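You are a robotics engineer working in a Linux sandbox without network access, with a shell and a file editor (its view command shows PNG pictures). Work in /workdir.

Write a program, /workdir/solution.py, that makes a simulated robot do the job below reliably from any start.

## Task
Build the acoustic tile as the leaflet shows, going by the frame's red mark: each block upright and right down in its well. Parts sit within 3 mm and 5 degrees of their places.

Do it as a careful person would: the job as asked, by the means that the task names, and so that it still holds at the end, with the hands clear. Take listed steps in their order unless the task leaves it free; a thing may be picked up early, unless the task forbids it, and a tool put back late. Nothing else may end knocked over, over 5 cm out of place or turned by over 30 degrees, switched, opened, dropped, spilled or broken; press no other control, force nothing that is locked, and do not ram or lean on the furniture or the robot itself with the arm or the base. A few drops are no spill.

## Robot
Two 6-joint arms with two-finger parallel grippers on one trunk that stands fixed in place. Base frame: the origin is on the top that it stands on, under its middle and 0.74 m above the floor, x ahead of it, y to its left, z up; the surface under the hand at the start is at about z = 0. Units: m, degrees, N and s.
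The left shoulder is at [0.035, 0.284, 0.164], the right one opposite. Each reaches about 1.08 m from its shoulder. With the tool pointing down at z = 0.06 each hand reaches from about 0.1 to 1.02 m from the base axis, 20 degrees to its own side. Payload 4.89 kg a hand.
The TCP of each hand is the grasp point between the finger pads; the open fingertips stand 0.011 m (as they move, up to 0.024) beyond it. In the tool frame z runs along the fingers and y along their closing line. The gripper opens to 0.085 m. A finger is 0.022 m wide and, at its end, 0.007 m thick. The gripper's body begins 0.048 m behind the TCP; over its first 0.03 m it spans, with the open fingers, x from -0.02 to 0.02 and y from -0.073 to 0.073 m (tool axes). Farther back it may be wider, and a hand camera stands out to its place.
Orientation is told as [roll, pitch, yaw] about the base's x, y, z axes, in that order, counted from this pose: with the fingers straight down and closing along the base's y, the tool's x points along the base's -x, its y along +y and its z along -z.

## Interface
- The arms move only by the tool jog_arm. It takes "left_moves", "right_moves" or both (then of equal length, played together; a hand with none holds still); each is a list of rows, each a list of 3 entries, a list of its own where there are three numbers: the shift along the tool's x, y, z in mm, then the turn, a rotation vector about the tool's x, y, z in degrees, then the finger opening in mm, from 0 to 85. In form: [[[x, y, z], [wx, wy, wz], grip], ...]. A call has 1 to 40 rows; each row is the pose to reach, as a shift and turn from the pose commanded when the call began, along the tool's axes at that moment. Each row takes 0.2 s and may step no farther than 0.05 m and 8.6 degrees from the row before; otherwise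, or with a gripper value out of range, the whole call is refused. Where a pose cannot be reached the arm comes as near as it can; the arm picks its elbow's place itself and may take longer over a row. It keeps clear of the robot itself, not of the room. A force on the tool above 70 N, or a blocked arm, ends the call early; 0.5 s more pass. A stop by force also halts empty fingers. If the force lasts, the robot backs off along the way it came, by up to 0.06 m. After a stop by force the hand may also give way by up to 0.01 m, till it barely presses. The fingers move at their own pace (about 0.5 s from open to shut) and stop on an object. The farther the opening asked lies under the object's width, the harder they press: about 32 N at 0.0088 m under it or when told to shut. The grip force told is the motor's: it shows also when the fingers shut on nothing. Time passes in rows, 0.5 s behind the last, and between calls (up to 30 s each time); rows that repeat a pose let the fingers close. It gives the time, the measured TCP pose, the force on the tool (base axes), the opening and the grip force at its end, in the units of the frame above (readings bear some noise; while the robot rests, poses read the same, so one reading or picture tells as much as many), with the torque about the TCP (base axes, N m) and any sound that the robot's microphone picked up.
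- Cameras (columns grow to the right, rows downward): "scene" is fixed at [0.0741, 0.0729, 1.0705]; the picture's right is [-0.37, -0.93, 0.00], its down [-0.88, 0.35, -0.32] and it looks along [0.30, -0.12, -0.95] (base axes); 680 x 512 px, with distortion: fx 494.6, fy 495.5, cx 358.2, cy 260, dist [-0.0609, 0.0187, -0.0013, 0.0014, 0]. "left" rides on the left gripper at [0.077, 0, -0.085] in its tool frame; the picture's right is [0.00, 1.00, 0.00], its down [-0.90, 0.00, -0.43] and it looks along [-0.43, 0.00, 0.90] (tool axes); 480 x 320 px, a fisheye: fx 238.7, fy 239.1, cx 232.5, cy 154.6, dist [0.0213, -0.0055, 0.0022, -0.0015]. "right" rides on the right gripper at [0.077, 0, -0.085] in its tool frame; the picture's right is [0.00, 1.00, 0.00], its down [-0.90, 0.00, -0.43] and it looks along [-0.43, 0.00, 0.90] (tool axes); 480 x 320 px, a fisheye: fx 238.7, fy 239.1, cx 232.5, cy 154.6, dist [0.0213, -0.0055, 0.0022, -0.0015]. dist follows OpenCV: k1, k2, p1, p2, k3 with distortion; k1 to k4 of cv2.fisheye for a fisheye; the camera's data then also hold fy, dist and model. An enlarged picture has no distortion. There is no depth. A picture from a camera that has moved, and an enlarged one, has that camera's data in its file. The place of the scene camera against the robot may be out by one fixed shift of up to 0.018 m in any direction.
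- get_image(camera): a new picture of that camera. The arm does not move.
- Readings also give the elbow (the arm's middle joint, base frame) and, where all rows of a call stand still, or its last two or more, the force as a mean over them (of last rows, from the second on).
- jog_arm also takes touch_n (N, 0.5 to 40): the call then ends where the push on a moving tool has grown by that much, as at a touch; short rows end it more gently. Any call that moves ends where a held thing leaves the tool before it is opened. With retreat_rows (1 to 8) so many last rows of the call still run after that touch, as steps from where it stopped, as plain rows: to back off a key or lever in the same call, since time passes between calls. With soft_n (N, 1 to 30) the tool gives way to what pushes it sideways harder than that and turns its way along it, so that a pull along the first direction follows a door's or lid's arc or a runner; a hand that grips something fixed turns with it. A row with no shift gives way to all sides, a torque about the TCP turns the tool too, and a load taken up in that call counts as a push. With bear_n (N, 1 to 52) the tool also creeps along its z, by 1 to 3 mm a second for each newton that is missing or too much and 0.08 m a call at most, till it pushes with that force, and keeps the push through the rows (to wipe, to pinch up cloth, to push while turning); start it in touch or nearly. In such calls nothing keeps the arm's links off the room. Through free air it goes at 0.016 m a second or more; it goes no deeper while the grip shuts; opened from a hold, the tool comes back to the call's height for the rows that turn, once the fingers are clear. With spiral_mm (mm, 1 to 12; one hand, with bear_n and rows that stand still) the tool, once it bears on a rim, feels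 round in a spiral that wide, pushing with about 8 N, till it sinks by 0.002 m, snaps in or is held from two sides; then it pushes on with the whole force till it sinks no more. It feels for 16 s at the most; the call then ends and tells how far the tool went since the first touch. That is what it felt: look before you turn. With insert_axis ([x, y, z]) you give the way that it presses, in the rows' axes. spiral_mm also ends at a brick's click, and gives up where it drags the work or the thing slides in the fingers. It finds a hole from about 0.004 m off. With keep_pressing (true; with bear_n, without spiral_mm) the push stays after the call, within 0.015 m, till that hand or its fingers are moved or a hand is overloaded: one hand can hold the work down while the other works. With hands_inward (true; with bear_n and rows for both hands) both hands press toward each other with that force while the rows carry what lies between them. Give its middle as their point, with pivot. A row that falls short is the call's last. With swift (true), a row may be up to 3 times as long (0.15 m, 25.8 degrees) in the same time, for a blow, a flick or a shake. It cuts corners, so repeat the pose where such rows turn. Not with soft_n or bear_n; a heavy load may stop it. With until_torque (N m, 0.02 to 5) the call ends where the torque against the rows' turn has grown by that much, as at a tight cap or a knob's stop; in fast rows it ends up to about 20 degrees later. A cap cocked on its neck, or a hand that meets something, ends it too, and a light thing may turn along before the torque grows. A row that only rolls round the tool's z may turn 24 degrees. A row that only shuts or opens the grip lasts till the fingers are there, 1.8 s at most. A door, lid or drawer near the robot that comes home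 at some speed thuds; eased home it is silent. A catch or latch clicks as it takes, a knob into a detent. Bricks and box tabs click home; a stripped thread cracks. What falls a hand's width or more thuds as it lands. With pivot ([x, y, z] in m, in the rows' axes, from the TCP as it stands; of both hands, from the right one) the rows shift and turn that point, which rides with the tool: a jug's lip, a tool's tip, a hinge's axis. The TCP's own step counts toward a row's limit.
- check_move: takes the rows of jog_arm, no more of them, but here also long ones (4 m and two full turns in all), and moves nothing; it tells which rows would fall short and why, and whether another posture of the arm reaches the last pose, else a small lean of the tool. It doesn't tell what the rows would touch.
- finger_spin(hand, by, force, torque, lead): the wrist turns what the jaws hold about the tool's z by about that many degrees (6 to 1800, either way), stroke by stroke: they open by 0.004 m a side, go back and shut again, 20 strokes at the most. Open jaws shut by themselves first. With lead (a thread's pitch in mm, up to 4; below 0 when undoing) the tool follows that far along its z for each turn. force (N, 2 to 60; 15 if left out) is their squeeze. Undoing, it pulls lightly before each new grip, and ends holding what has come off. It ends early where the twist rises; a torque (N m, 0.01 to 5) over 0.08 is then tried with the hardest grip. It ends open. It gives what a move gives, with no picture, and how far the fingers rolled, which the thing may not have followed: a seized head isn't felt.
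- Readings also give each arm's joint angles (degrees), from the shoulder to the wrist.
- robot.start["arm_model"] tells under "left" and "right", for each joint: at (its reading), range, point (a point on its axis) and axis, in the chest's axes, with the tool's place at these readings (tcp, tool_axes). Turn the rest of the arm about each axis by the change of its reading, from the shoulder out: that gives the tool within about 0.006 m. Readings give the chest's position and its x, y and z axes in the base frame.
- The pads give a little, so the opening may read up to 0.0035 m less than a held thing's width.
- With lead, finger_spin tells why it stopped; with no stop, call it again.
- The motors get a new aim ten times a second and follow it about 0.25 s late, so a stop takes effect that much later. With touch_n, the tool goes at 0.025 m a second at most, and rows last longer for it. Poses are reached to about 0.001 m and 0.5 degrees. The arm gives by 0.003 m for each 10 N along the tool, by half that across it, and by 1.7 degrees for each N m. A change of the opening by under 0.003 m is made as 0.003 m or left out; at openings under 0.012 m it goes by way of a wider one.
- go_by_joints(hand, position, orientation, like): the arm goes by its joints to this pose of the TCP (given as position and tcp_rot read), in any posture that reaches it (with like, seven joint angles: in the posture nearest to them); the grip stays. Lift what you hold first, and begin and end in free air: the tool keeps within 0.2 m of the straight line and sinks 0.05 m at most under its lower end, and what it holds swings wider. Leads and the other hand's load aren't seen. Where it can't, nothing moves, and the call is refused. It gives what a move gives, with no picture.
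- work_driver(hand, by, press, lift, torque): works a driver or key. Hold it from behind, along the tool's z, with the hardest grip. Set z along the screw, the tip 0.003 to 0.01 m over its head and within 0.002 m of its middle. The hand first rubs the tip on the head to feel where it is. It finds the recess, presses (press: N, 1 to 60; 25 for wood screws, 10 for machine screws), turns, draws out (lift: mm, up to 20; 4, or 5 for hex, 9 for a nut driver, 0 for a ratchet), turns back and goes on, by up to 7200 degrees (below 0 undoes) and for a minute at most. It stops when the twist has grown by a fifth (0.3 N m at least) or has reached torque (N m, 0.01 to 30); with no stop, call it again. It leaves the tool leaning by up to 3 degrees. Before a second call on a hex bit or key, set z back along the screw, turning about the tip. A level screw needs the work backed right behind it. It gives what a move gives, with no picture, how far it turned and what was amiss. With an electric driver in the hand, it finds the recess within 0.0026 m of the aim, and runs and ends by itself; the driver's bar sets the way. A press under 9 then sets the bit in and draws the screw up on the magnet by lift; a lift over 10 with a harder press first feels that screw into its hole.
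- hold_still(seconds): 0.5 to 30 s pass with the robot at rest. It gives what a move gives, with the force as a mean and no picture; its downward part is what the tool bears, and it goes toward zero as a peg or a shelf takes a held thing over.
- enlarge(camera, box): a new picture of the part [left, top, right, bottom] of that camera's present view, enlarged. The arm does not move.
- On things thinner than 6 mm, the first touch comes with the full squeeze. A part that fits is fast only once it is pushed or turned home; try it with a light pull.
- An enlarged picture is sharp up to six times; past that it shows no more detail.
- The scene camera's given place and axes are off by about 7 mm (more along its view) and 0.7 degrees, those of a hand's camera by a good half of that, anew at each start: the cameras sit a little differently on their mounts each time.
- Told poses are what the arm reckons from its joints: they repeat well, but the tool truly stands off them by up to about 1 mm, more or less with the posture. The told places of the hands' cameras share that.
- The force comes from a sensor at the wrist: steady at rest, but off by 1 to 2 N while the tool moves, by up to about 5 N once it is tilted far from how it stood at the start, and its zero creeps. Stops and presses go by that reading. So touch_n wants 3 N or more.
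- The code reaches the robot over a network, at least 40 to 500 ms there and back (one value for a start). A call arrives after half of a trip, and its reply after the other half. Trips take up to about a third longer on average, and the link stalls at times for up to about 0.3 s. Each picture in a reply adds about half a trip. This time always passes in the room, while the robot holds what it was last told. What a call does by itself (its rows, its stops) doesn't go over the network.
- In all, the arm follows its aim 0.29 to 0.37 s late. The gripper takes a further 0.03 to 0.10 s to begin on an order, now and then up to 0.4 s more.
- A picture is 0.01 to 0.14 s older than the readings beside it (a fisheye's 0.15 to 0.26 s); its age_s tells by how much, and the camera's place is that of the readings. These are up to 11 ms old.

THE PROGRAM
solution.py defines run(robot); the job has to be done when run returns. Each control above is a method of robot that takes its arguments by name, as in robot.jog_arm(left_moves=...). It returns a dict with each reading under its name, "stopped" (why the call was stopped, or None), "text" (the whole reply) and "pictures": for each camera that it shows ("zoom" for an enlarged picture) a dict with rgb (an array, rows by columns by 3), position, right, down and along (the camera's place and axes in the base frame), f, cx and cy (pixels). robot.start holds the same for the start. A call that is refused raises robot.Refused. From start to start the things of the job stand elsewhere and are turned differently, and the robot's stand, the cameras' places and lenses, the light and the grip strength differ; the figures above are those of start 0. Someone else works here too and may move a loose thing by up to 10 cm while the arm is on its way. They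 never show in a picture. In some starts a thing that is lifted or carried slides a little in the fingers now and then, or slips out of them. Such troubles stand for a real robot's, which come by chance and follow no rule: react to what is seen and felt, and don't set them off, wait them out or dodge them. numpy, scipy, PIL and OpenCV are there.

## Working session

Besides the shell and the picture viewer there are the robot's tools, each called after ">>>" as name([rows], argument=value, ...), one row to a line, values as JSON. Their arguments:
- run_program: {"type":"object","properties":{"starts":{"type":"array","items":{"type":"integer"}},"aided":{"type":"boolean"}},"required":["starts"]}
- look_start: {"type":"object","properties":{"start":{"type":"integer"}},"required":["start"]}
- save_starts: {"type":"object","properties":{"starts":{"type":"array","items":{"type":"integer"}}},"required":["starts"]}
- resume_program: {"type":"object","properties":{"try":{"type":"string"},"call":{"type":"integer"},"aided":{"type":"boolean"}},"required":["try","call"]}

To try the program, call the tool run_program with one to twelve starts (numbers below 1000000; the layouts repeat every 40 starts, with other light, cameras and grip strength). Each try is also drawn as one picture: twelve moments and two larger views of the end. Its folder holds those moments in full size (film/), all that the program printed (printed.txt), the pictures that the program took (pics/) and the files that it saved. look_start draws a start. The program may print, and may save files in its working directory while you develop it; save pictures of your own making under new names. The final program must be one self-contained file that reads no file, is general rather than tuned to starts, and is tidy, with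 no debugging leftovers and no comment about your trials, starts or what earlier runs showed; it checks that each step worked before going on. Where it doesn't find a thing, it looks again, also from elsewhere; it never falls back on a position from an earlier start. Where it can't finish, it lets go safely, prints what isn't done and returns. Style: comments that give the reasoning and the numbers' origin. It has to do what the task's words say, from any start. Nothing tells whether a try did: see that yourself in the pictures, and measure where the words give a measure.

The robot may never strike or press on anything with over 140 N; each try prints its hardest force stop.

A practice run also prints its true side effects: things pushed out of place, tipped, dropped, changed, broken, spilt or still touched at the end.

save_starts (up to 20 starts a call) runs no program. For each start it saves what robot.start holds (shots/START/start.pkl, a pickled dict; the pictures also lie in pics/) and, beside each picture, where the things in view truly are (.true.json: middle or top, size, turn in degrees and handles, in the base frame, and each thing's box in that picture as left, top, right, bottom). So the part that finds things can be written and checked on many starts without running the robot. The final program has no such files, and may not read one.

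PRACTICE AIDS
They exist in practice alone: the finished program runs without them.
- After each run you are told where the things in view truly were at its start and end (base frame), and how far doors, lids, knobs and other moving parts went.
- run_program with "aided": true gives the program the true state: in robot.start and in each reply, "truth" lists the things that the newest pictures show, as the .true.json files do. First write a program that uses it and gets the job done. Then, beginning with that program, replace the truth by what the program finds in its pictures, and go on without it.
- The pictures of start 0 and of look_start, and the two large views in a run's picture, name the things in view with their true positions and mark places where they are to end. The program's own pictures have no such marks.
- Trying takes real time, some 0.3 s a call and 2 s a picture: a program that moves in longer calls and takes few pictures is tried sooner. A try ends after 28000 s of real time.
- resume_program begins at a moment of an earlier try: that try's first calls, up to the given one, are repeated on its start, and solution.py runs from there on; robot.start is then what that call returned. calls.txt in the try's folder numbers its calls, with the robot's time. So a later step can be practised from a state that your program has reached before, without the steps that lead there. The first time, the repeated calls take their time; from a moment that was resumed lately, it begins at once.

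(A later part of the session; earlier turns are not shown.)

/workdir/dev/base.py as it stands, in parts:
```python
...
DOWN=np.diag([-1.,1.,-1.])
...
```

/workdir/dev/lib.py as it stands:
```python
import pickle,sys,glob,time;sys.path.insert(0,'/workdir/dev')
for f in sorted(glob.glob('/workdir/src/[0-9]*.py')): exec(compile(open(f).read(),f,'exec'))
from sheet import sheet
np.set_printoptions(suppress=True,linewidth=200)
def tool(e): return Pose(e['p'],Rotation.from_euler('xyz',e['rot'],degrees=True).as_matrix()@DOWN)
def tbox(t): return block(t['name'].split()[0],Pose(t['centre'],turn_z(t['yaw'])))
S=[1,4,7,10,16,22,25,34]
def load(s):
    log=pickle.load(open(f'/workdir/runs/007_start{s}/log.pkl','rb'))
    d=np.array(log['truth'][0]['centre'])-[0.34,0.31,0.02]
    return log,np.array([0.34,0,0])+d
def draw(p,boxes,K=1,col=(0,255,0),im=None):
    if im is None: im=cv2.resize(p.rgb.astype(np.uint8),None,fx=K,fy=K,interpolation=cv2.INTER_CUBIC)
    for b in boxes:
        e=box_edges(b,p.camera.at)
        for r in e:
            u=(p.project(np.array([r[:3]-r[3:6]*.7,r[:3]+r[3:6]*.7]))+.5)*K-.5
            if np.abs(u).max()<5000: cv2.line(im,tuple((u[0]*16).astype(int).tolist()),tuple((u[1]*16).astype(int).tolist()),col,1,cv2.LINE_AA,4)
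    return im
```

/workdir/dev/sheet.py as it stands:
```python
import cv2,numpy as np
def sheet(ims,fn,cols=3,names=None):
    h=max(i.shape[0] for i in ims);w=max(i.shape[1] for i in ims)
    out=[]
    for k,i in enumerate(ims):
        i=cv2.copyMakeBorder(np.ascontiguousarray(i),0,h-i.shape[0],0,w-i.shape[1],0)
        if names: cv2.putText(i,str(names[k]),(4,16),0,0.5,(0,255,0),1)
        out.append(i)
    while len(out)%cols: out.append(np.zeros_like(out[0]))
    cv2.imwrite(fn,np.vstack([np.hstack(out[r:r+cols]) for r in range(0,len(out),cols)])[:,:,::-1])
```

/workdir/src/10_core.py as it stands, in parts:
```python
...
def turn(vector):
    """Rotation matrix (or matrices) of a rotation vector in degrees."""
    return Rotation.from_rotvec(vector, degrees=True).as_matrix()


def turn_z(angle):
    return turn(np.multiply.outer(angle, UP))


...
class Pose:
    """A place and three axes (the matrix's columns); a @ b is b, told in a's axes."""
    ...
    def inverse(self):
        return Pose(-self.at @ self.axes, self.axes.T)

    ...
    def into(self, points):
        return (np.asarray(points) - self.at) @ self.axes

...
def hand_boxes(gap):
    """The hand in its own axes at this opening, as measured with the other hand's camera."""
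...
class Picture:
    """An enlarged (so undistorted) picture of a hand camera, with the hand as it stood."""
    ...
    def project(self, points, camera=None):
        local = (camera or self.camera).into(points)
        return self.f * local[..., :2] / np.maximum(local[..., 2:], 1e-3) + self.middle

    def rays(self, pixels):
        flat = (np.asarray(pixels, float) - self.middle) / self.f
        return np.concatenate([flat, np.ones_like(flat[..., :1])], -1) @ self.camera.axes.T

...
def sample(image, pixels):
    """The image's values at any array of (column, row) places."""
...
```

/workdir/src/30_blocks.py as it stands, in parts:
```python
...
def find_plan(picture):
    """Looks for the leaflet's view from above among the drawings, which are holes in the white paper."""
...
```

View /workdir/start0/pics/000_scene.png

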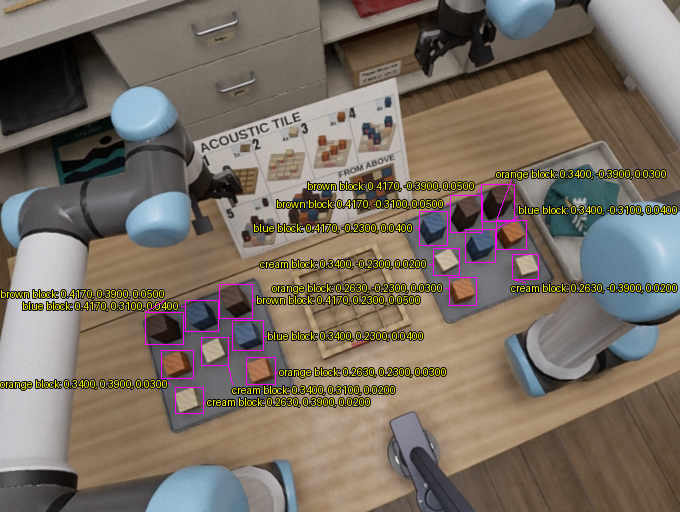

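```bash
cd /workdir && ls shots/0 shots/0/pics runs/007_start1 && python3 -c "
import json
t=json.load(open('shots/0/pics/000_scene.true.json'))
t=t if isinstance(t,list) else t
print(type(t))
for e in (t if isinstance(t,list) else t.values()): print(e)
" | cut -c1-260 | head -40
```

```text
runs/007_start1:
calls.txt
film
film.png
log.pkl
pics
printed.txt
solution.py

shots/0:
pics
start.pkl

shots/0/pics:
000_left.json
000_left.png
000_left.true.json
000_right.json
000_right.png
000_right.true.json
000_scene.json
000_scene.png
000_scene.true.json
<class 'dict'>
0.0
[{'name': 'cream block', 'centre': [0.34, 0.31, 0.02], 'size': [0.04, 0.04, 0.03], 'yaw': -85.0, 'tilt': 0, 'foot_top_z': [0.005, 0.035], 'box': [201, 337, 228, 365]}, {'name': 'cream block', 'centre': [0.263, 0.39, 0.02], 'size': [0.04, 0.04, 0.03], 'yaw': -9
```

```bash
cd /workdir && cat > dev/t10.py <<'EOF'
exec(open('/workdir/dev/lib.py').read())
M,rows=pickle.load(open('dev/mounts.pkl','rb'))
def pic(log,s,n):
    side='right' if n[0]=='r' else 'left';e=log[n]
    return Picture(e['pic'],tool(e),0.058 if 'hover' in n else 0.085,Pose(*M[s,side]),M[s,side,'w'])
ims=[]
for s in (1,7,22):
    log,c=load(s)
    for n in ('leaf','mid','left_survey'):
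        ims.append(pic(log,s,n).rgb.astype(np.uint8))
sheet(ims,'/tmp/a.png')
EOF
python3 dev/t10.py; ls runs/006_start19/pics runs/005_start0/pics runs/004_start0/pics | head -80
```

```text
runs/004_start0/pics:
000_left.json
000_left.png
000_right.json
000_right.png
000_scene.json
000_scene.png
003_left.json
003_left.png
004_zoom.json
004_zoom.png
007_zoom.json
007_zoom.png
008_zoom.json
008_zoom.png
009_zoom.json
009_zoom.png
011_zoom.json
011_zoom.png

runs/005_start0/pics:
000_left.json
000_left.png
000_right.json
000_right.png
000_scene.json
000_scene.png
003_left.json
003_left.png
004_zoom.json
004_zoom.png
005_zoom.json
005_zoom.png
008_left.json
008_left.png
009_zoom.json
009_zoom.png
010_zoom.json
010_zoom.png
012_left.json
012_left.png
013_zoom.json
013_zoom.png
015_zoom.json
015_zoom.png
018_left.json
018_left.png
019_zoom.json
019_zoom.png
020_zoom.json
020_zoom.png
022_left.json
022_left.png
023_zoom.json
023_zoom.png
025_zoom.json
025_zoom.png
027_left.json
027_left.png
028_zoom.json
028_zoom.png
029_zoom.json
029_zoom.png
030_zoom.json
030_zoom.png
031_zoom.json
031_zoom.png
032_zoom.json
032_zoom.png
040_zoom.json
040_zoom.png
041_left.json
041_left.png
044_zoom.json
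044_zoom.png
045_left.json
045_left.png
047_zoom.json
047_zoom.png
048_left.json
```

View /tmp/a.png

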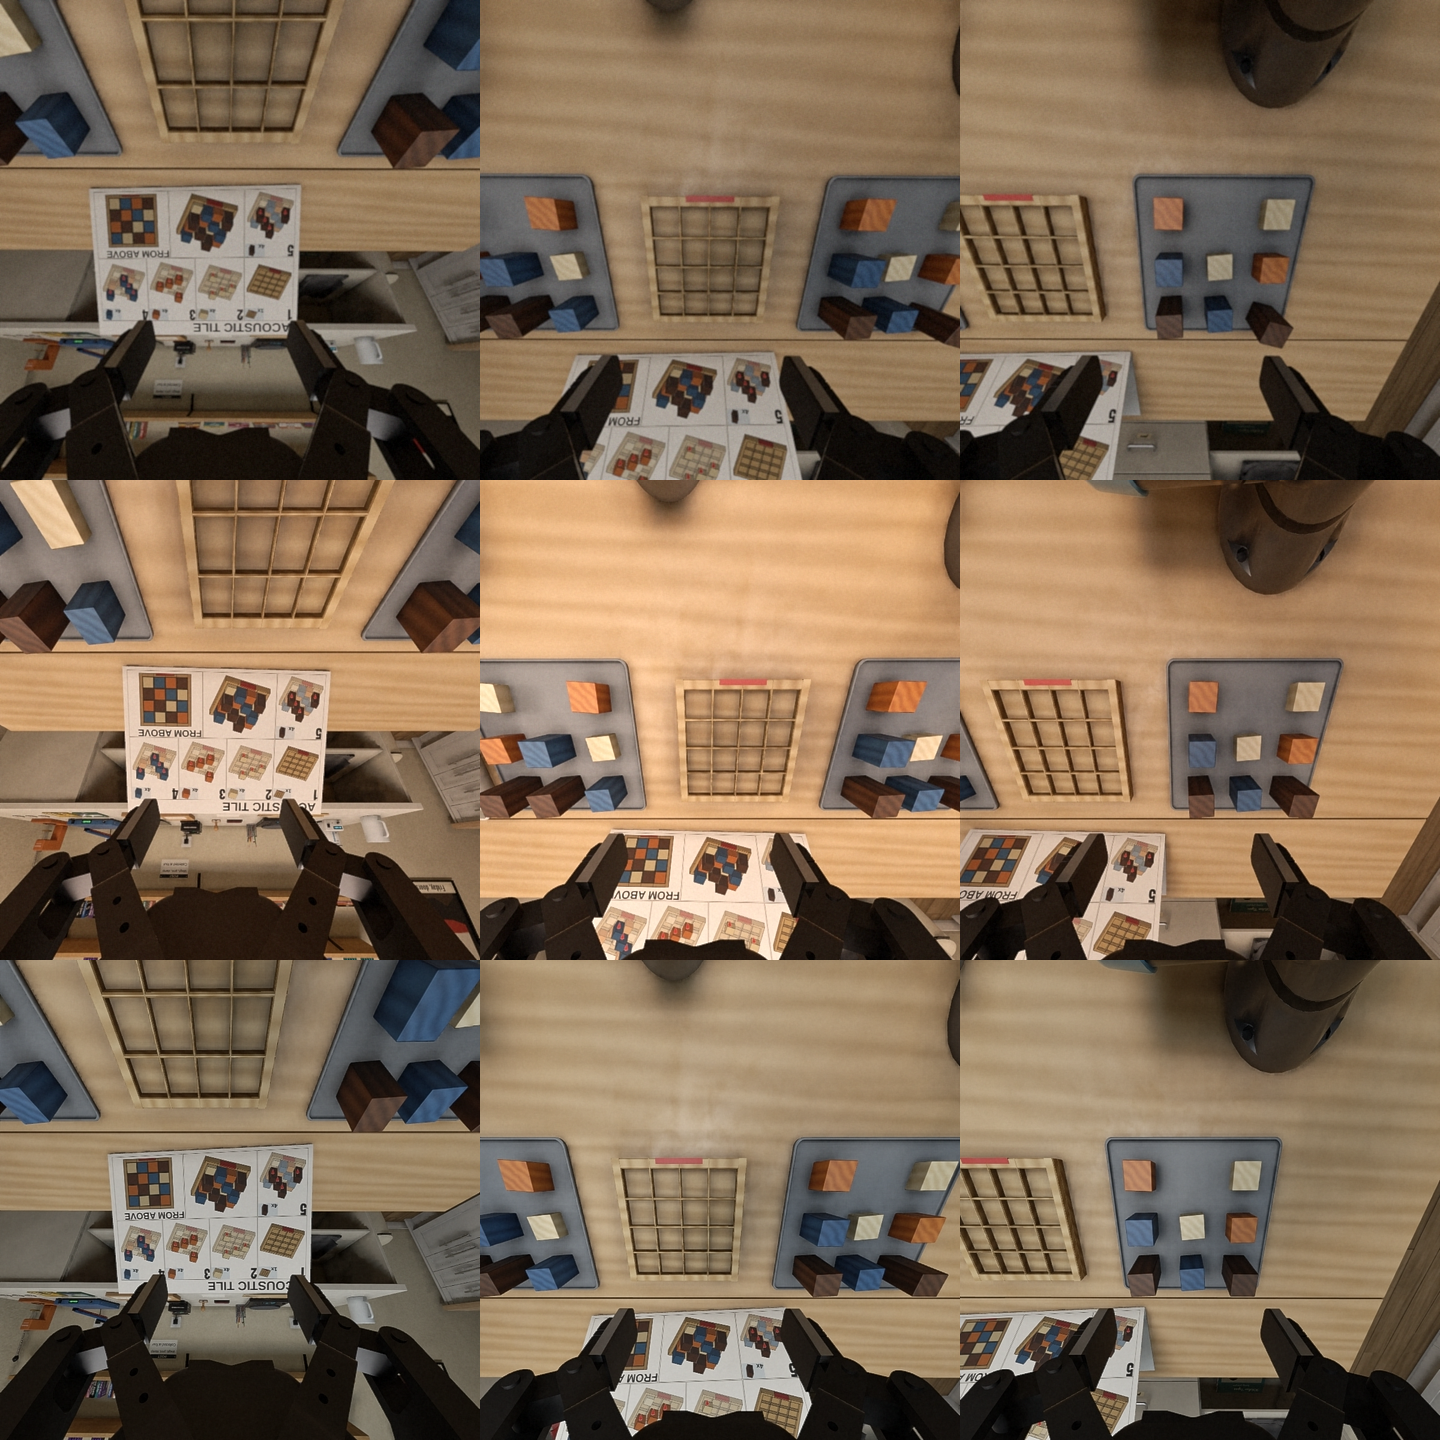

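```bash
cd /workdir && cat > dev/t11.py <<'EOF'
exec(open('/workdir/dev/lib.py').read())
from scipy.optimize import least_squares
M,rows=pickle.load(open('dev/mounts.pkl','rb'))
def pic(log,s,n):
    side='right' if n[0]=='r' else 'left';e=log[n]
    return Picture(e['pic'],tool(e),0.058 if 'hover' in n else 0.085,Pose(*M[s,side]),M[s,side,'w'])
for s,px in ((22,[(108,193),(312,185),(309,328),(118,333)]),(7,[(123,186),(330,191),(321,335),(129,333)]),(1,[(92,187),(300,185),(297,334),(102,335)])):
    log,c=load(s);p=pic(log,s,'leaf');px=np.array(px,float)
    def corners(x):
        P=Pose((x[0],x[1],0),turn_z(x[2])@turn((0,x[3],0)));return P,P.out([(0,-x[4]/2,0),(0,x[4]/2,0),(0,x[4]/2,x[5]),(0,-x[4]/2,x[5])])
    r=least_squares(lambda x:(p.project(corners(x)[1])-px).ravel(),[.5,0,0,20,.36,.25])
    P=corners(r.x)[0];print(s,c,r.x.round(3),r.fun.round(1))
    pl=find_plan(p);rays=p.rays(pl[1]);n=P.axes[:,0];t=((P.at-p.camera.at)@n)/(rays@n);q=p.camera.at+rays*t[:,None];print(P.into(q).round(4),q[:,2].round(4))
EOF
python3 dev/t11.py
```

```text
22 [0.34 0.   0.  ] [ 0.53   0.003  2.528 29.439  0.423  0.298] [ 0.   0.4 -0.  -0.4 -0.   1.8 -0.  -1.9]
[[-0.     -0.1815  0.0085]
 [ 0.     -0.1822  0.1124]
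 [-0.     -0.0791  0.1152]
 [ 0.     -0.0787  0.0125]] [0.0074 0.0979 0.1003 0.0109]
7 [0.34 0.1  0.  ] [ 0.528  0.053 -1.387 29.721  0.423  0.306] [ 0.2  0.   0.2 -0.  -0.2 -0.5 -0.2  0.5]
[[-0.     -0.1825  0.0108]
 [-0.     -0.1837  0.1141]
 [-0.     -0.0801  0.1124]
 [-0.     -0.0796  0.0085]] [0.0094 0.0991 0.0976 0.0074]
1 [0.34 0.05 0.  ] [ 0.529 -0.014  0.725 29.032  0.416  0.303] [ 0.3  0.4  0.6 -0.4 -0.6  0.4 -0.4 -0.4]
[[-0.     -0.1851  0.013 ]
 [ 0.     -0.1831  0.116 ]
 [-0.     -0.0814  0.1128]
 [-0.     -0.0838  0.0123]] [0.0114 0.1014 0.0987 0.0108]
```

```bash
cd /workdir && cat dev/geo.py; cat runs/005_start0/solution.py | sed -n 22,80p; cat runs/005_start0/calls.txt | cut -c1-150 | tail -30; sed -n 22,80p runs/006_start19/solution.py
```

```text
import numpy as np,cv2
def proj(p,P):
    P=np.asarray(P,float)-p['position']
    X=np.stack([P@p['right'],P@p['down'],P@p['along']],-1)
    x=X[...,0]/X[...,2];y=X[...,1]/X[...,2]
    k=p.get('dist')
    if p.get('model')=='fisheye':
        r=np.hypot(X[...,0],X[...,1]);th=np.arctan2(r,X[...,2]);td=th*(1+k[0]*th**2+k[1]*th**4+k[2]*th**6+k[3]*th**8)
        x=X[...,0]/r*td;y=X[...,1]/r*td
    elif k is not None:
        r2=x*x+y*y;g=1+k[0]*r2+k[1]*r2*r2+k[4]*r2**3
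        x,y=x*g+2*k[2]*x*y+k[3]*(r2+2*x*x),y*g+k[2]*(r2+2*y*y)+2*k[3]*x*y
    return np.stack([p['f']*x+p['cx'],p.get('fy',p['f'])*y+p['cy']],-1)
def rect(p,c,half,res,z):
    t=np.arange(-half,half+1e-9,res)
    X,Y=np.meshgrid(c[0]-t,c[1]-t,indexing='ij')
    uv=proj(p,np.stack([X,Y,0*X+z],-1)).astype(np.float32)
    return cv2.remap(p['rgb'],uv[...,0],uv[...,1],cv2.INTER_CUBIC)
    L=Arm(robot,'left');Rr=Arm(robot,'right');log={}
    def z(n,cam,box):
        r=robot.enlarge(camera=cam,box=box);log[n]=r;p=r['pictures']['zoom'];print(n,box,r['text'],p['f'],p['cx'],p['cy'],p['rgb'].shape)
    def g(n,cam):
        r=robot.get_image(camera=cam);log[n]=r
    L.go([0.40,0.2,0.30],rot([0,0,0]))
    L.go([0.40,0.0,0.30],rot([0,-40,0]))
    g('leaf','left')
    z('leafA','left',[110,50,250,190]);z('leafB','left',[220,50,360,190])
    for k,(p,o) in enumerate([([0.37,0,0.15],[0,0,0]),([0.34,0.02,0.15],[0,0,90]),([0.34,-0.02,0.15],[0,0,-90]),([0.33,0,0.13],[0,-20,0]),([0.31,0,0.07],[0,0,0])]):
        L.go(p,rot(o),hold=2)
        g(f'fr{k}f','left')
        z(f'fr{k}','left',[100,0,380,280])
        z(f'fr{k}z','left',[180,60,300,180])
    z('full','left',[0,0,480,320])
    z('tiny','left',[200,100,260,160])
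    z('bottom','left',[130,120,330,320])
    # gripper from the side
    L.go([0.33,0.06,0.20],rot([0,0,90]))
    Rr.go([0.40,-0.3,0.30])
    Rr.go([0.33,-0.15,0.17],rot([0,0,90]))
    Rr.go([0.33,-0.15,0.17],Rot.from_euler('x',55,degrees=True).as_matrix()@rot([0,0,90]))
    for gap in (85,60,50,40,0):
        L.go(L.p,g=gap,hold=3)
        z(f'grip{gap}','right',[130,10,330,210])
        g(f'gripown{gap}','left')
    pickle.dump(log,open('log.pkl','wb'))
18 23.3 s jog_arm
19 23.6 s get_image
20 24.0 s enlarge
21 24.4 s enlarge
22 26.3 s jog_arm
23 26.5 s get_image
24 26.9 s enlarge
25 27.3 s enlarge
26 27.6 s enlarge
27 28.0 s enlarge
28 28.4 s enlarge
29 31.8 s jog_arm
30 33.8 s jog_arm
31 37.1 s jog_arm
32 39.4 s jog_arm
33 41.1 s jog_arm
34 41.3 s enlarge
35 41.7 s get_image
36 43.6 s jog_arm
37 43.9 s enlarge
38 44.2 s get_image
39 46.2 s jog_arm
40 46.5 s enlarge
41 46.9 s get_image
42 48.8 s jog_arm
43 49.1 s enlarge
44 49.4 s get_image
45 51.4 s jog_arm
46 51.6 s enlarge
47 52.0 s get_image
    import os;print(os.cpu_count(),os.getcwd(),os.uname())
    L=Arm(robot,'left');Rr=Arm(robot,'right');log={}
    def z(n,cam,box):
        r=robot.enlarge(camera=cam,box=box);log[n]=r
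    def chk(A,pts):
        rows=[]
        for p,R in pts:
            rows.append([(A.R.T@(np.array(p)-A.p)*1000).tolist(),Rot.from_matrix(A.R.T@R).as_rotvec(degrees=True).tolist(),55])
        t=time.time();r=robot.check_move(**{A.side+'_moves':rows});print('CHK',A.side,pts[-1][0],{k:v for k,v in r.items() if k!='text'},r['text'],round(time.time()-t,1))
    L.go([0.35,0.26,0.30]);Rr.go([0.36,-0.36,0.25])
    for yaw in (0,90,175,-90):
        chk(Rr,[([0.213,-0.44,0.2],rot([0,0,yaw])),([0.213,-0.44,0.045],rot([0,0,yaw]))])
    for yaw in (0,90,-90):
        chk(Rr,[([0.263,-0.44,0.2],rot([0,0,yaw])),([0.263,-0.44,0.045],rot([0,0,yaw]))])
    chk(L,[([0.213,-0.44,0.2],rot([0,0,0])),([0.213,-0.44,0.045],rot([0,0,0]))])
    # side views of the left gripper
    L.go([0.29,0.0,0.10],rot([0,0,90]))
    Rr.go([0.29,-0.20,0.17],rot([0,0,90]))
    Rr.go([0.29,-0.17,0.19],Rot.from_euler('x',55,degrees=True).as_matrix()@rot([0,0,90]))
    for gap in (85,56,40):
        L.go(L.p,g=gap,hold=3)
        z(f'grip{gap}','right',[130,90,330,290])
    L.go(L.p,rot([0,0,0]),hold=2)
    z('side','right',[130,90,330,290])
    L.go(L.p,rot([0,0,-90]),g=56,hold=2)
    z('back','right',[130,90,330,290])
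    Rr.go([0.33,-0.3,0.3],rot([0,0,90]))
    # fingertip reach: touch the rim of the frame and the well floor
    L.go([0.27,-0.05,0.09],rot([0,0,0]),g=0,hold=2)
    L.go([0.268,-0.028,0.07]);
    for d in (0.0003,0.0003,-0.0003,-0.0003):
        L.go(L.p+[d,d,0])
    L.go([0.268,-0.028,0.030],touch_n=4,step=0.003)
    r=robot.hold_still(seconds=0.6);print(r['left_position'],r['left_contact_force'])
    r=robot.jog_arm(left_moves=[[[0,0,-40],[0,0,0],0]]);print(r['left_position'],r['left_contact_force'])
    L.p=np.array(r['left_position'])
    L.go([0.268,-0.028,0.08]);L.go([0.14,0.1,0.08]);L.go([0.14,0.1,0.035],g=40,hold=2)
    L.go([0.14,0.1,0.018],touch_n=4,step=0.002)
    r=robot.hold_still(seconds=0.6);print(r['left_position'],r['left_contact_force'])
    r=robot.jog_arm(left_moves=[[[0,0,-40],[0,0,0],0]]);print(r['left_position'],r['left_contact_force'])
    pickle.dump(log,open('log.pkl','wb'))
```

```bash
cd /workdir && cat > dev/t12.py <<'EOF'
exec(open('/workdir/dev/lib.py').read())
log=pickle.load(open('runs/006_start19/log.pkl','rb'))
ims=[]
T=Pose((0.29,0,0.10),turn_z(90)@DOWN)
for gap in (85,56,40):
    p=Picture(log[f'grip{gap}']['pictures']['zoom'],T,0.085)
    # rectify on the plane x=+-0.015 of the tool nearest to the camera
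    sx=np.sign(T.into(p.camera.at)[0])
    ys=np.arange(-0.085,0.085,0.00025);zs=np.arange(-0.11,0.03,0.00025)
    Z,Y=np.meshgrid(zs,ys,indexing='ij')
    im=sample(p.rgb,p.project(T.out(np.stack([0*Y+sx*0.011,Y,Z],-1))))
    im=(255*(im/255)**0.5).astype(np.uint8).copy()
    for y in np.arange(-0.08,0.081,0.01): cv2.line(im,(int((y+0.085)/0.00025),0),(int((y+0.085)/0.00025),8),(255,0,0),1)
    for b in hand_boxes(gap/1000):
        lo=b.pose.at-b.half;hi=b.pose.at+b.half
        cv2.rectangle(im,(int((lo[1]+0.085)/0.00025),int((lo[2]+0.11)/0.00025)),(int((hi[1]+0.085)/0.00025),int((hi[2]+0.11)/0.00025)),(0,255,0),1)
    ims.append(im);print(T.into(p.camera.at))
sheet(ims,'/tmp/a.png',cols=2)
EOF
python3 dev/t12.py
```

```text
[ 0.2837 -0.0003 -0.0756]
[ 0.2837 -0.0003 -0.0756]
[ 0.2837 -0.0003 -0.0756]
```

View /tmp/a.png

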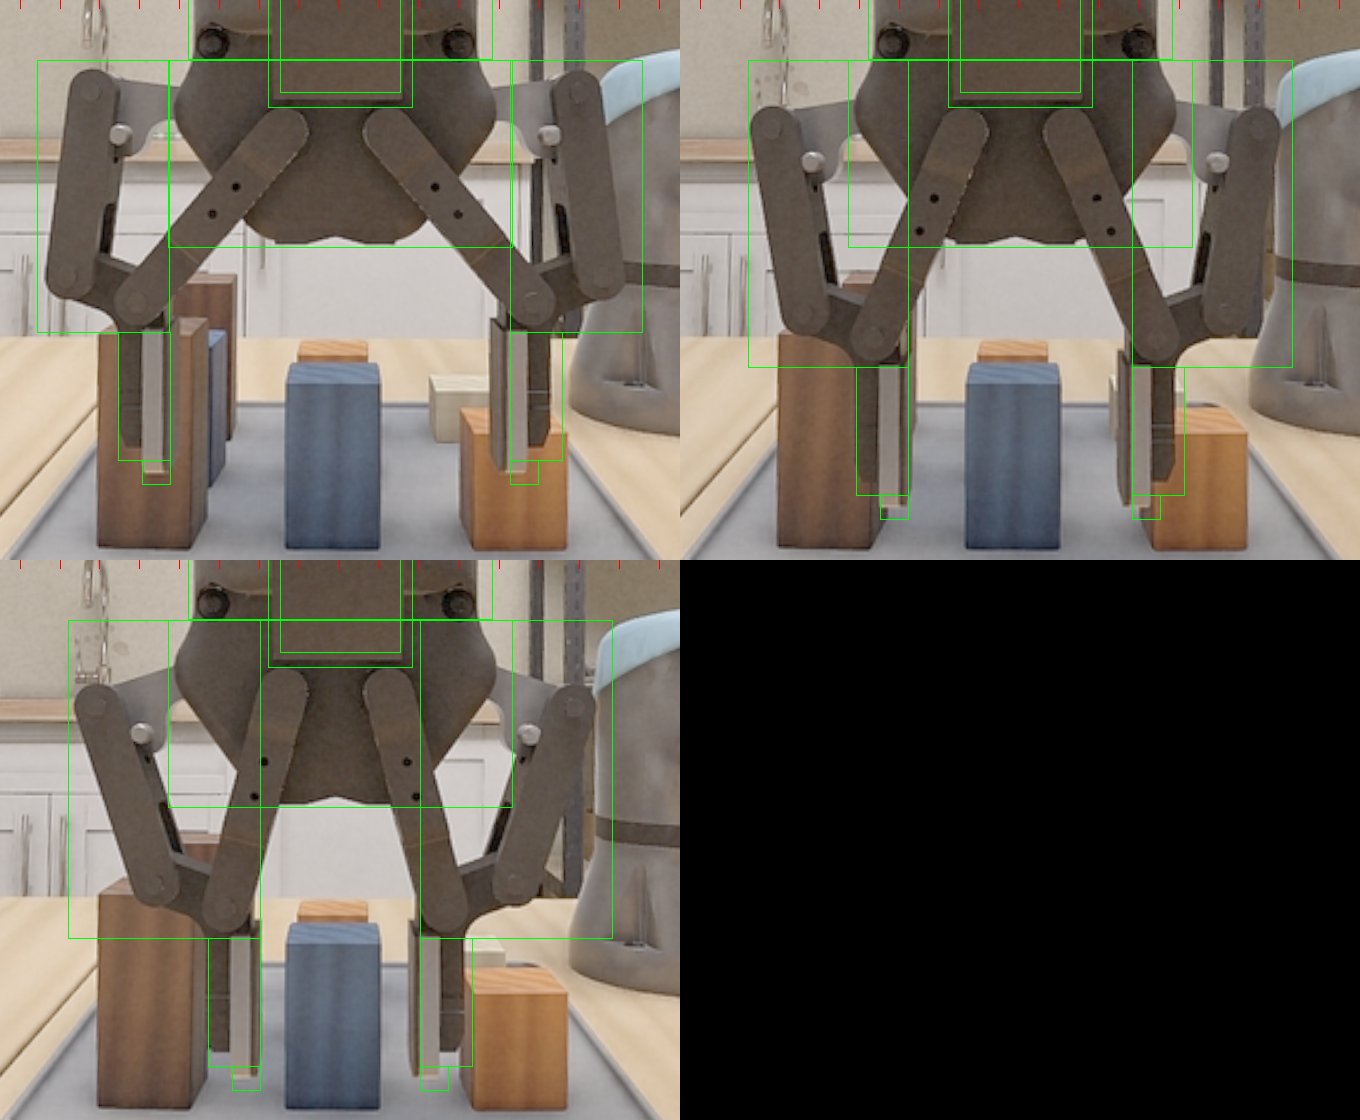

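```bash
cd /workdir && python3 - <<'EOF'
import pickle,numpy as np
exec(open('/workdir/dev/lib.py').read())
for s in (0,7):
    st=pickle.load(open(f'shots/{s}/start.pkl','rb'))
    print(list(st)); print(st['arm_model']['left']); print({k:v for k,v in st['pictures']['left'].items() if k!='rgb'})
log,c=load(1)
for n in ('left_survey','left_cal0','left_hover','leaf'):
    e=log[n];p=Picture(e['pic'],tool(e),.085);q=p.tool.inverse()@p.told;print(n,q.at.round(4),q.axes.round(3).tolist(),p.f,p.middle)
EOF
cat runs/006_start19/printed.txt | cut -c1-700 | head -12
```

```text
['stopped', 'text', 'clock', 'left_position', 'left_tcp_rot', 'left_contact_force', 'left_torque', 'left_finger_gap', 'left_gripper_force', 'left_joint angles', 'left_elbow', 'right_position', 'right_tcp_rot', 'right_contact_force', 'right_torque', 'right_finger_gap', 'right_gripper_force', 'right_joint angles', 'right_elbow', 'chest position', 'chest axes', 'pictures', 'arm_model']
{'at': [10.62, 2.06, 0.0, 99.73, 101.76, 89.97, 10.6], 'range': [[-170.0, 170.0], [-95.0, 112.0], [0.0, 0.0], [2.0, 164.0], [-66.0, 273.0], [-170.0, 170.0], [-175.0, 175.0]], 'point': [[0.06, 0.42, 0.0], [0.0346, 0.2844, 0.0], [0.0346, 0.2844, 0.0], [0.0737, 0.4103, 0.4248], [0.4509, 0.3396, 0.3447], [0.4275, 0.2147, 0.3447], [0.5257, 0.1962, 0.2446]], 'axis': [[0.0, 0.0, -1.0], [0.1844, 0.9829, 0.0], [0.0, 0.0, 0.0], [0.1844, 0.9829, 0.0], [-0.1844, -0.9829, 0.0], [0.9829, -0.1844, -0.0005], [0.0006, 0.0005, 1.0]], 'slides': [False, False, False, False, False, False, False], 'tcp': [0.5256, 0.1962, 0.1026], 'tool_axes': [[-1.0, 0.0003, 0.0006], [0.0003, 1.0, -0.0005], [-0.0006, -0.0005, -1.0]]}
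{'position': array([0.4491, 0.1963, 0.3517]), 'right': array([ 0.0006,  1.    , -0.0011]), 'down': array([ 0.9026, -0.0001,  0.4305]), 'along': array([ 0.4305, -0.0013, -0.9026]), 'f': 238.7, 'cx': 232.5, 'cy': 154.6, 'fy': 239.1, 'dist': array([ 0.0213, -0.0055,  0.0022, -0.0015]), 'model': 'fisheye', 'age_s': 0.163}
['stopped', 'text', 'clock', 'left_position', 'left_tcp_rot', 'left_contact_force', 'left_torque', 'left_finger_gap', 'left_gripper_force', 'left_joint angles', 'left_elbow', 'right_position', 'right_tcp_rot', 'right_contact_force', 'right_torque', 'right_finger_gap', 'right_gripper_force', 'right_joint angles', 'right_elbow', 'chest position', 'chest axes', 'pictures', 'arm_model']
{'at': [-11.75, 11.78, 0.0, 83.57, 95.32, 89.99, -11.78], 'range': [[-170.0, 170.0], [-95.0, 112.0], [0.0, 0.0], [2.0, 164.0], [-66.0, 273.0], [-170.0, 170.0], [-175.0, 175.0]], 'point': [[0.06, 0.42, 0.0], [0.0881, 0.2849, 0.0], [0.0881, 0.2849, 0.0], [0.1464, 0.4308, 0.4161], [0.5285, 0.5103, 0.3796], [0.5544, 0.386, 0.3796], [0.6522, 0.4063, 0.2795]], 'axis': [[0.0, 0.0, -1.0], [-0.2036, 0.979, 0.0], [0.0, 0.0, 0.0], [-0.2036, 0.979, 0.0], [0.2036, -0.979, 0.0], [0.979, 0.2036, -0.0004], [0.0003, 0.0003, 1.0]], 'slides': [False, False, False, False, False, False, False], 'tcp': [0.6522, 0.4063, 0.1375], 'tool_axes': [[-1.0, 0.0005, 0.0003], [0.0005, 1.0, -0.0003], [-0.0003, -0.0003, -1.0]]}
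{'position': array([0.5757, 0.4061, 0.3868]), 'right': array([ 0.0005,  1.    , -0.0008]), 'down': array([ 0.9026, -0.0001,  0.4305]), 'along': array([ 0.4305, -0.0009, -0.9026]), 'f': 238.7, 'cx': 232.5, 'cy': 154.6, 'fy': 239.1, 'dist': array([ 0.0213, -0.0055,  0.0022, -0.0015]), 'model': 'fisheye', 'age_s': 0.209}
left_survey [ 0.0765  0.0002 -0.0854] [[-0.001, -0.904, -0.428], [1.0, -0.0, -0.001], [0.001, -0.428, 0.904]] 212.6 [223.7 319.5]
left_cal0 [ 0.0765  0.0001 -0.0855] [[-0.001, -0.903, -0.43], [1.0, -0.001, -0.001], [0.0, -0.43, 0.903]] 345.7 [239.8 348.4]
left_hover [ 0.077  -0.     -0.0852] [[-0.0, -0.902, -0.431], [1.0, -0.0, -0.0], [0.0, -0.431, 0.902]] 353.9 [239.8 278.3]
leaf [ 0.0765  0.     -0.0851] [[-0.001, -0.903, -0.43], [1.0, -0.001, -0.001], [0.001, -0.43, 0.903]] 177.3 [223.3 290.4]
2 /workdir/runs/006_start19 posix.uname_result(sysname='Linux', nodename='vm', release='7.3.0-fc-v793', version='#1 SMP PREEMPT_DYNAMIC Tue Jan  1 00:00:00 UTC 1980', machine='x86_64')
left cmd [0.35 0.26 0.3 ] err [-0.3  0.   0.2] [-0.2, -0.1, 0.0] F [0.4, -0.8, -0.8] gap 0.0852 0.1 clk 2.3 None [] 3.4
right cmd [ 0.36 -0.36  0.25] err [-0.5 -0.4 -0.2] [-0.1, -0.2, 0.0] F [0.0, 0.3, -0.2] gap 0.0852 0.0 clk 4.7 None [] 3.5
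CHK right [0.213, -0.44, 0.045] {'stopped': None, 'right hand would fall short': "row 1, 2 (row 1: the arm would meet the robot's body; short by 0.056 m and 0.0 degrees; no clear posture reaches the last pose from here; it does with the tool turned by [-21.0, 21.0, 0.0] degrees about the base axes)", 'pictures': {}} right hand would fall short: row 1, 2 (row 1: the arm would meet the robot's body; short by 0.056 m and 0.0 degrees; no clear posture reaches the last pose from here; it does with the tool turned by [-21.0, 21.0, 0.0] degrees about the base axes) 0.8
CHK right [0.213, -0.44, 0.045] {'stopped': None, 'right hand would fall short': "row 1, 2 (row 1: the arm would meet the robot's body; short by 0.056 m and 29.0 degrees; no clear posture reaches the last pose from here; it does with the tool turned by [0.0, 30.0, 0.0] degrees about the base axes)", 'pictures': {}} right hand would fall short: row 1, 2 (row 1: the arm would meet the robot's body; short by 0.056 m and 29.0 degrees; no clear posture reaches the last pose from here; it does with the tool turned by [0.0, 30.0, 0.0] degrees about the base axes) 1.7
CHK right [0.213, -0.44, 0.045] {'stopped': None, 'right hand would fall short': "row 1, 2 (row 1: the arm would meet the robot's body; short by 0.056 m and 56.0 degrees; no clear posture reaches the last pose from here; it does with the tool turned by [-30.0, 3.0, 0.0] degrees about the base axes)", 'pictures': {}} right hand would fall short: row 1, 2 (row 1: the arm would meet the robot's body; short by 0.056 m and 56.0 degrees; no clear posture reaches the last pose from here; it does with the tool turned by [-30.0, 3.0, 0.0] degrees about the base axes) 0.8
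CHK right [0.213, -0.44, 0.045] {'stopped': None, 'right hand would fall short': "row 1, 2 (row 1: the arm would meet the robot's body; short by 0.056 m and 29.0 degrees; no clear posture reaches the last pose from here; it does with the tool turned by [0.0, 30.0, 0.0] degrees about the base axes)", 'pictures': {}} right hand would fall short: row 1, 2 (row 1: the arm would meet the robot's body; short by 0.056 m and 29.0 degrees; no clear posture reaches the last pose from here; it does with the tool turned by [0.0, 30.0, 0.0] degrees about the base axes) 1.0
CHK right [0.263, -0.44, 0.045] {'stopped': None, 'right hand would fall short': "row 1, 2 (row 1: the arm would meet the robot's body; short by 0.006 m and 0.0 degrees; no clear posture reaches the last pose from here; it does with the tool turned by [-11.0, 11.0, 0.0] degrees about the base axes)", 'pictures': {}} right hand would fall short: row 1, 2 (row 1: the arm would meet the robot's body; short by 0.006 m and 0.0 degrees; no clear posture reaches the last pose from here; it does with the tool turned by [-11.0, 11.0, 0.0] degrees about the base axes) 0.6
CHK right [0.263, -0.44, 0.045] {'stopped': None, 'right hand would fall short': "row 1, 2 (row 1: the arm would meet the robot's body; short by 0.005 m and 3.0 degrees; no clear posture reaches the last pose from here; it does with the tool turned by [-11.0, 11.0, 0.0] degrees about the base axes)", 'pictures': {}} right hand would fall short: row 1, 2 (row 1: the arm would meet the robot's body; short by 0.005 m and 3.0 degrees; no clear posture reaches the last pose from here; it does with the tool turned by [-11.0, 11.0, 0.0] degrees about the base axes) 0.6
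CHK right [0.263, -0.44, 0.045] {'stopped': None, 'right hand would fall short': "row 1, 2 (row 1: the arm would meet the robot's body; short by 0.005 m and 3.0 degrees; no clear posture reaches the last pose from here; it does with the tool turned by [0.0, 15.0, 0.0] degrees about the base axes)", 'pictures': {}} right hand would fall short: row 1, 2 (row 1: the arm would meet the robot's body; short by 0.005 m and 3.0 degrees; no clear posture reaches the last pose from here; it does with the tool turned by [0.0, 15.0, 0.0] degrees about the base axes) 0.6
CHK left [0.213, -0.44, 0.045] {'stopped': None, 'left hand would fall short': 'row 1, 2 (row 1: the arm would meet the other arm; short by 0.195 m and 0.0 degrees; no clear posture reaches the last pose from here; it does with the tool turned by [-21.0, 21.0, 0.0] degrees about the base axes)', 'pictures': {}} left hand would fall short: row 1, 2 (row 1: the arm would meet the other arm; short by 0.195 m and 0.0 degrees; no clear posture reaches the last pose from here; it does with the tool turned by [-21.0, 21.0, 0.0] degrees about the base axes) 0.9
left cmd [0.29 0.   0.1 ] err [-0.5  0.3 -0.3] [0.2, -0.2, 89.9] F [0.7, -0.3, 0.0] gap 0.0852 0.2 clk 11.8 None [] 4.3
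```

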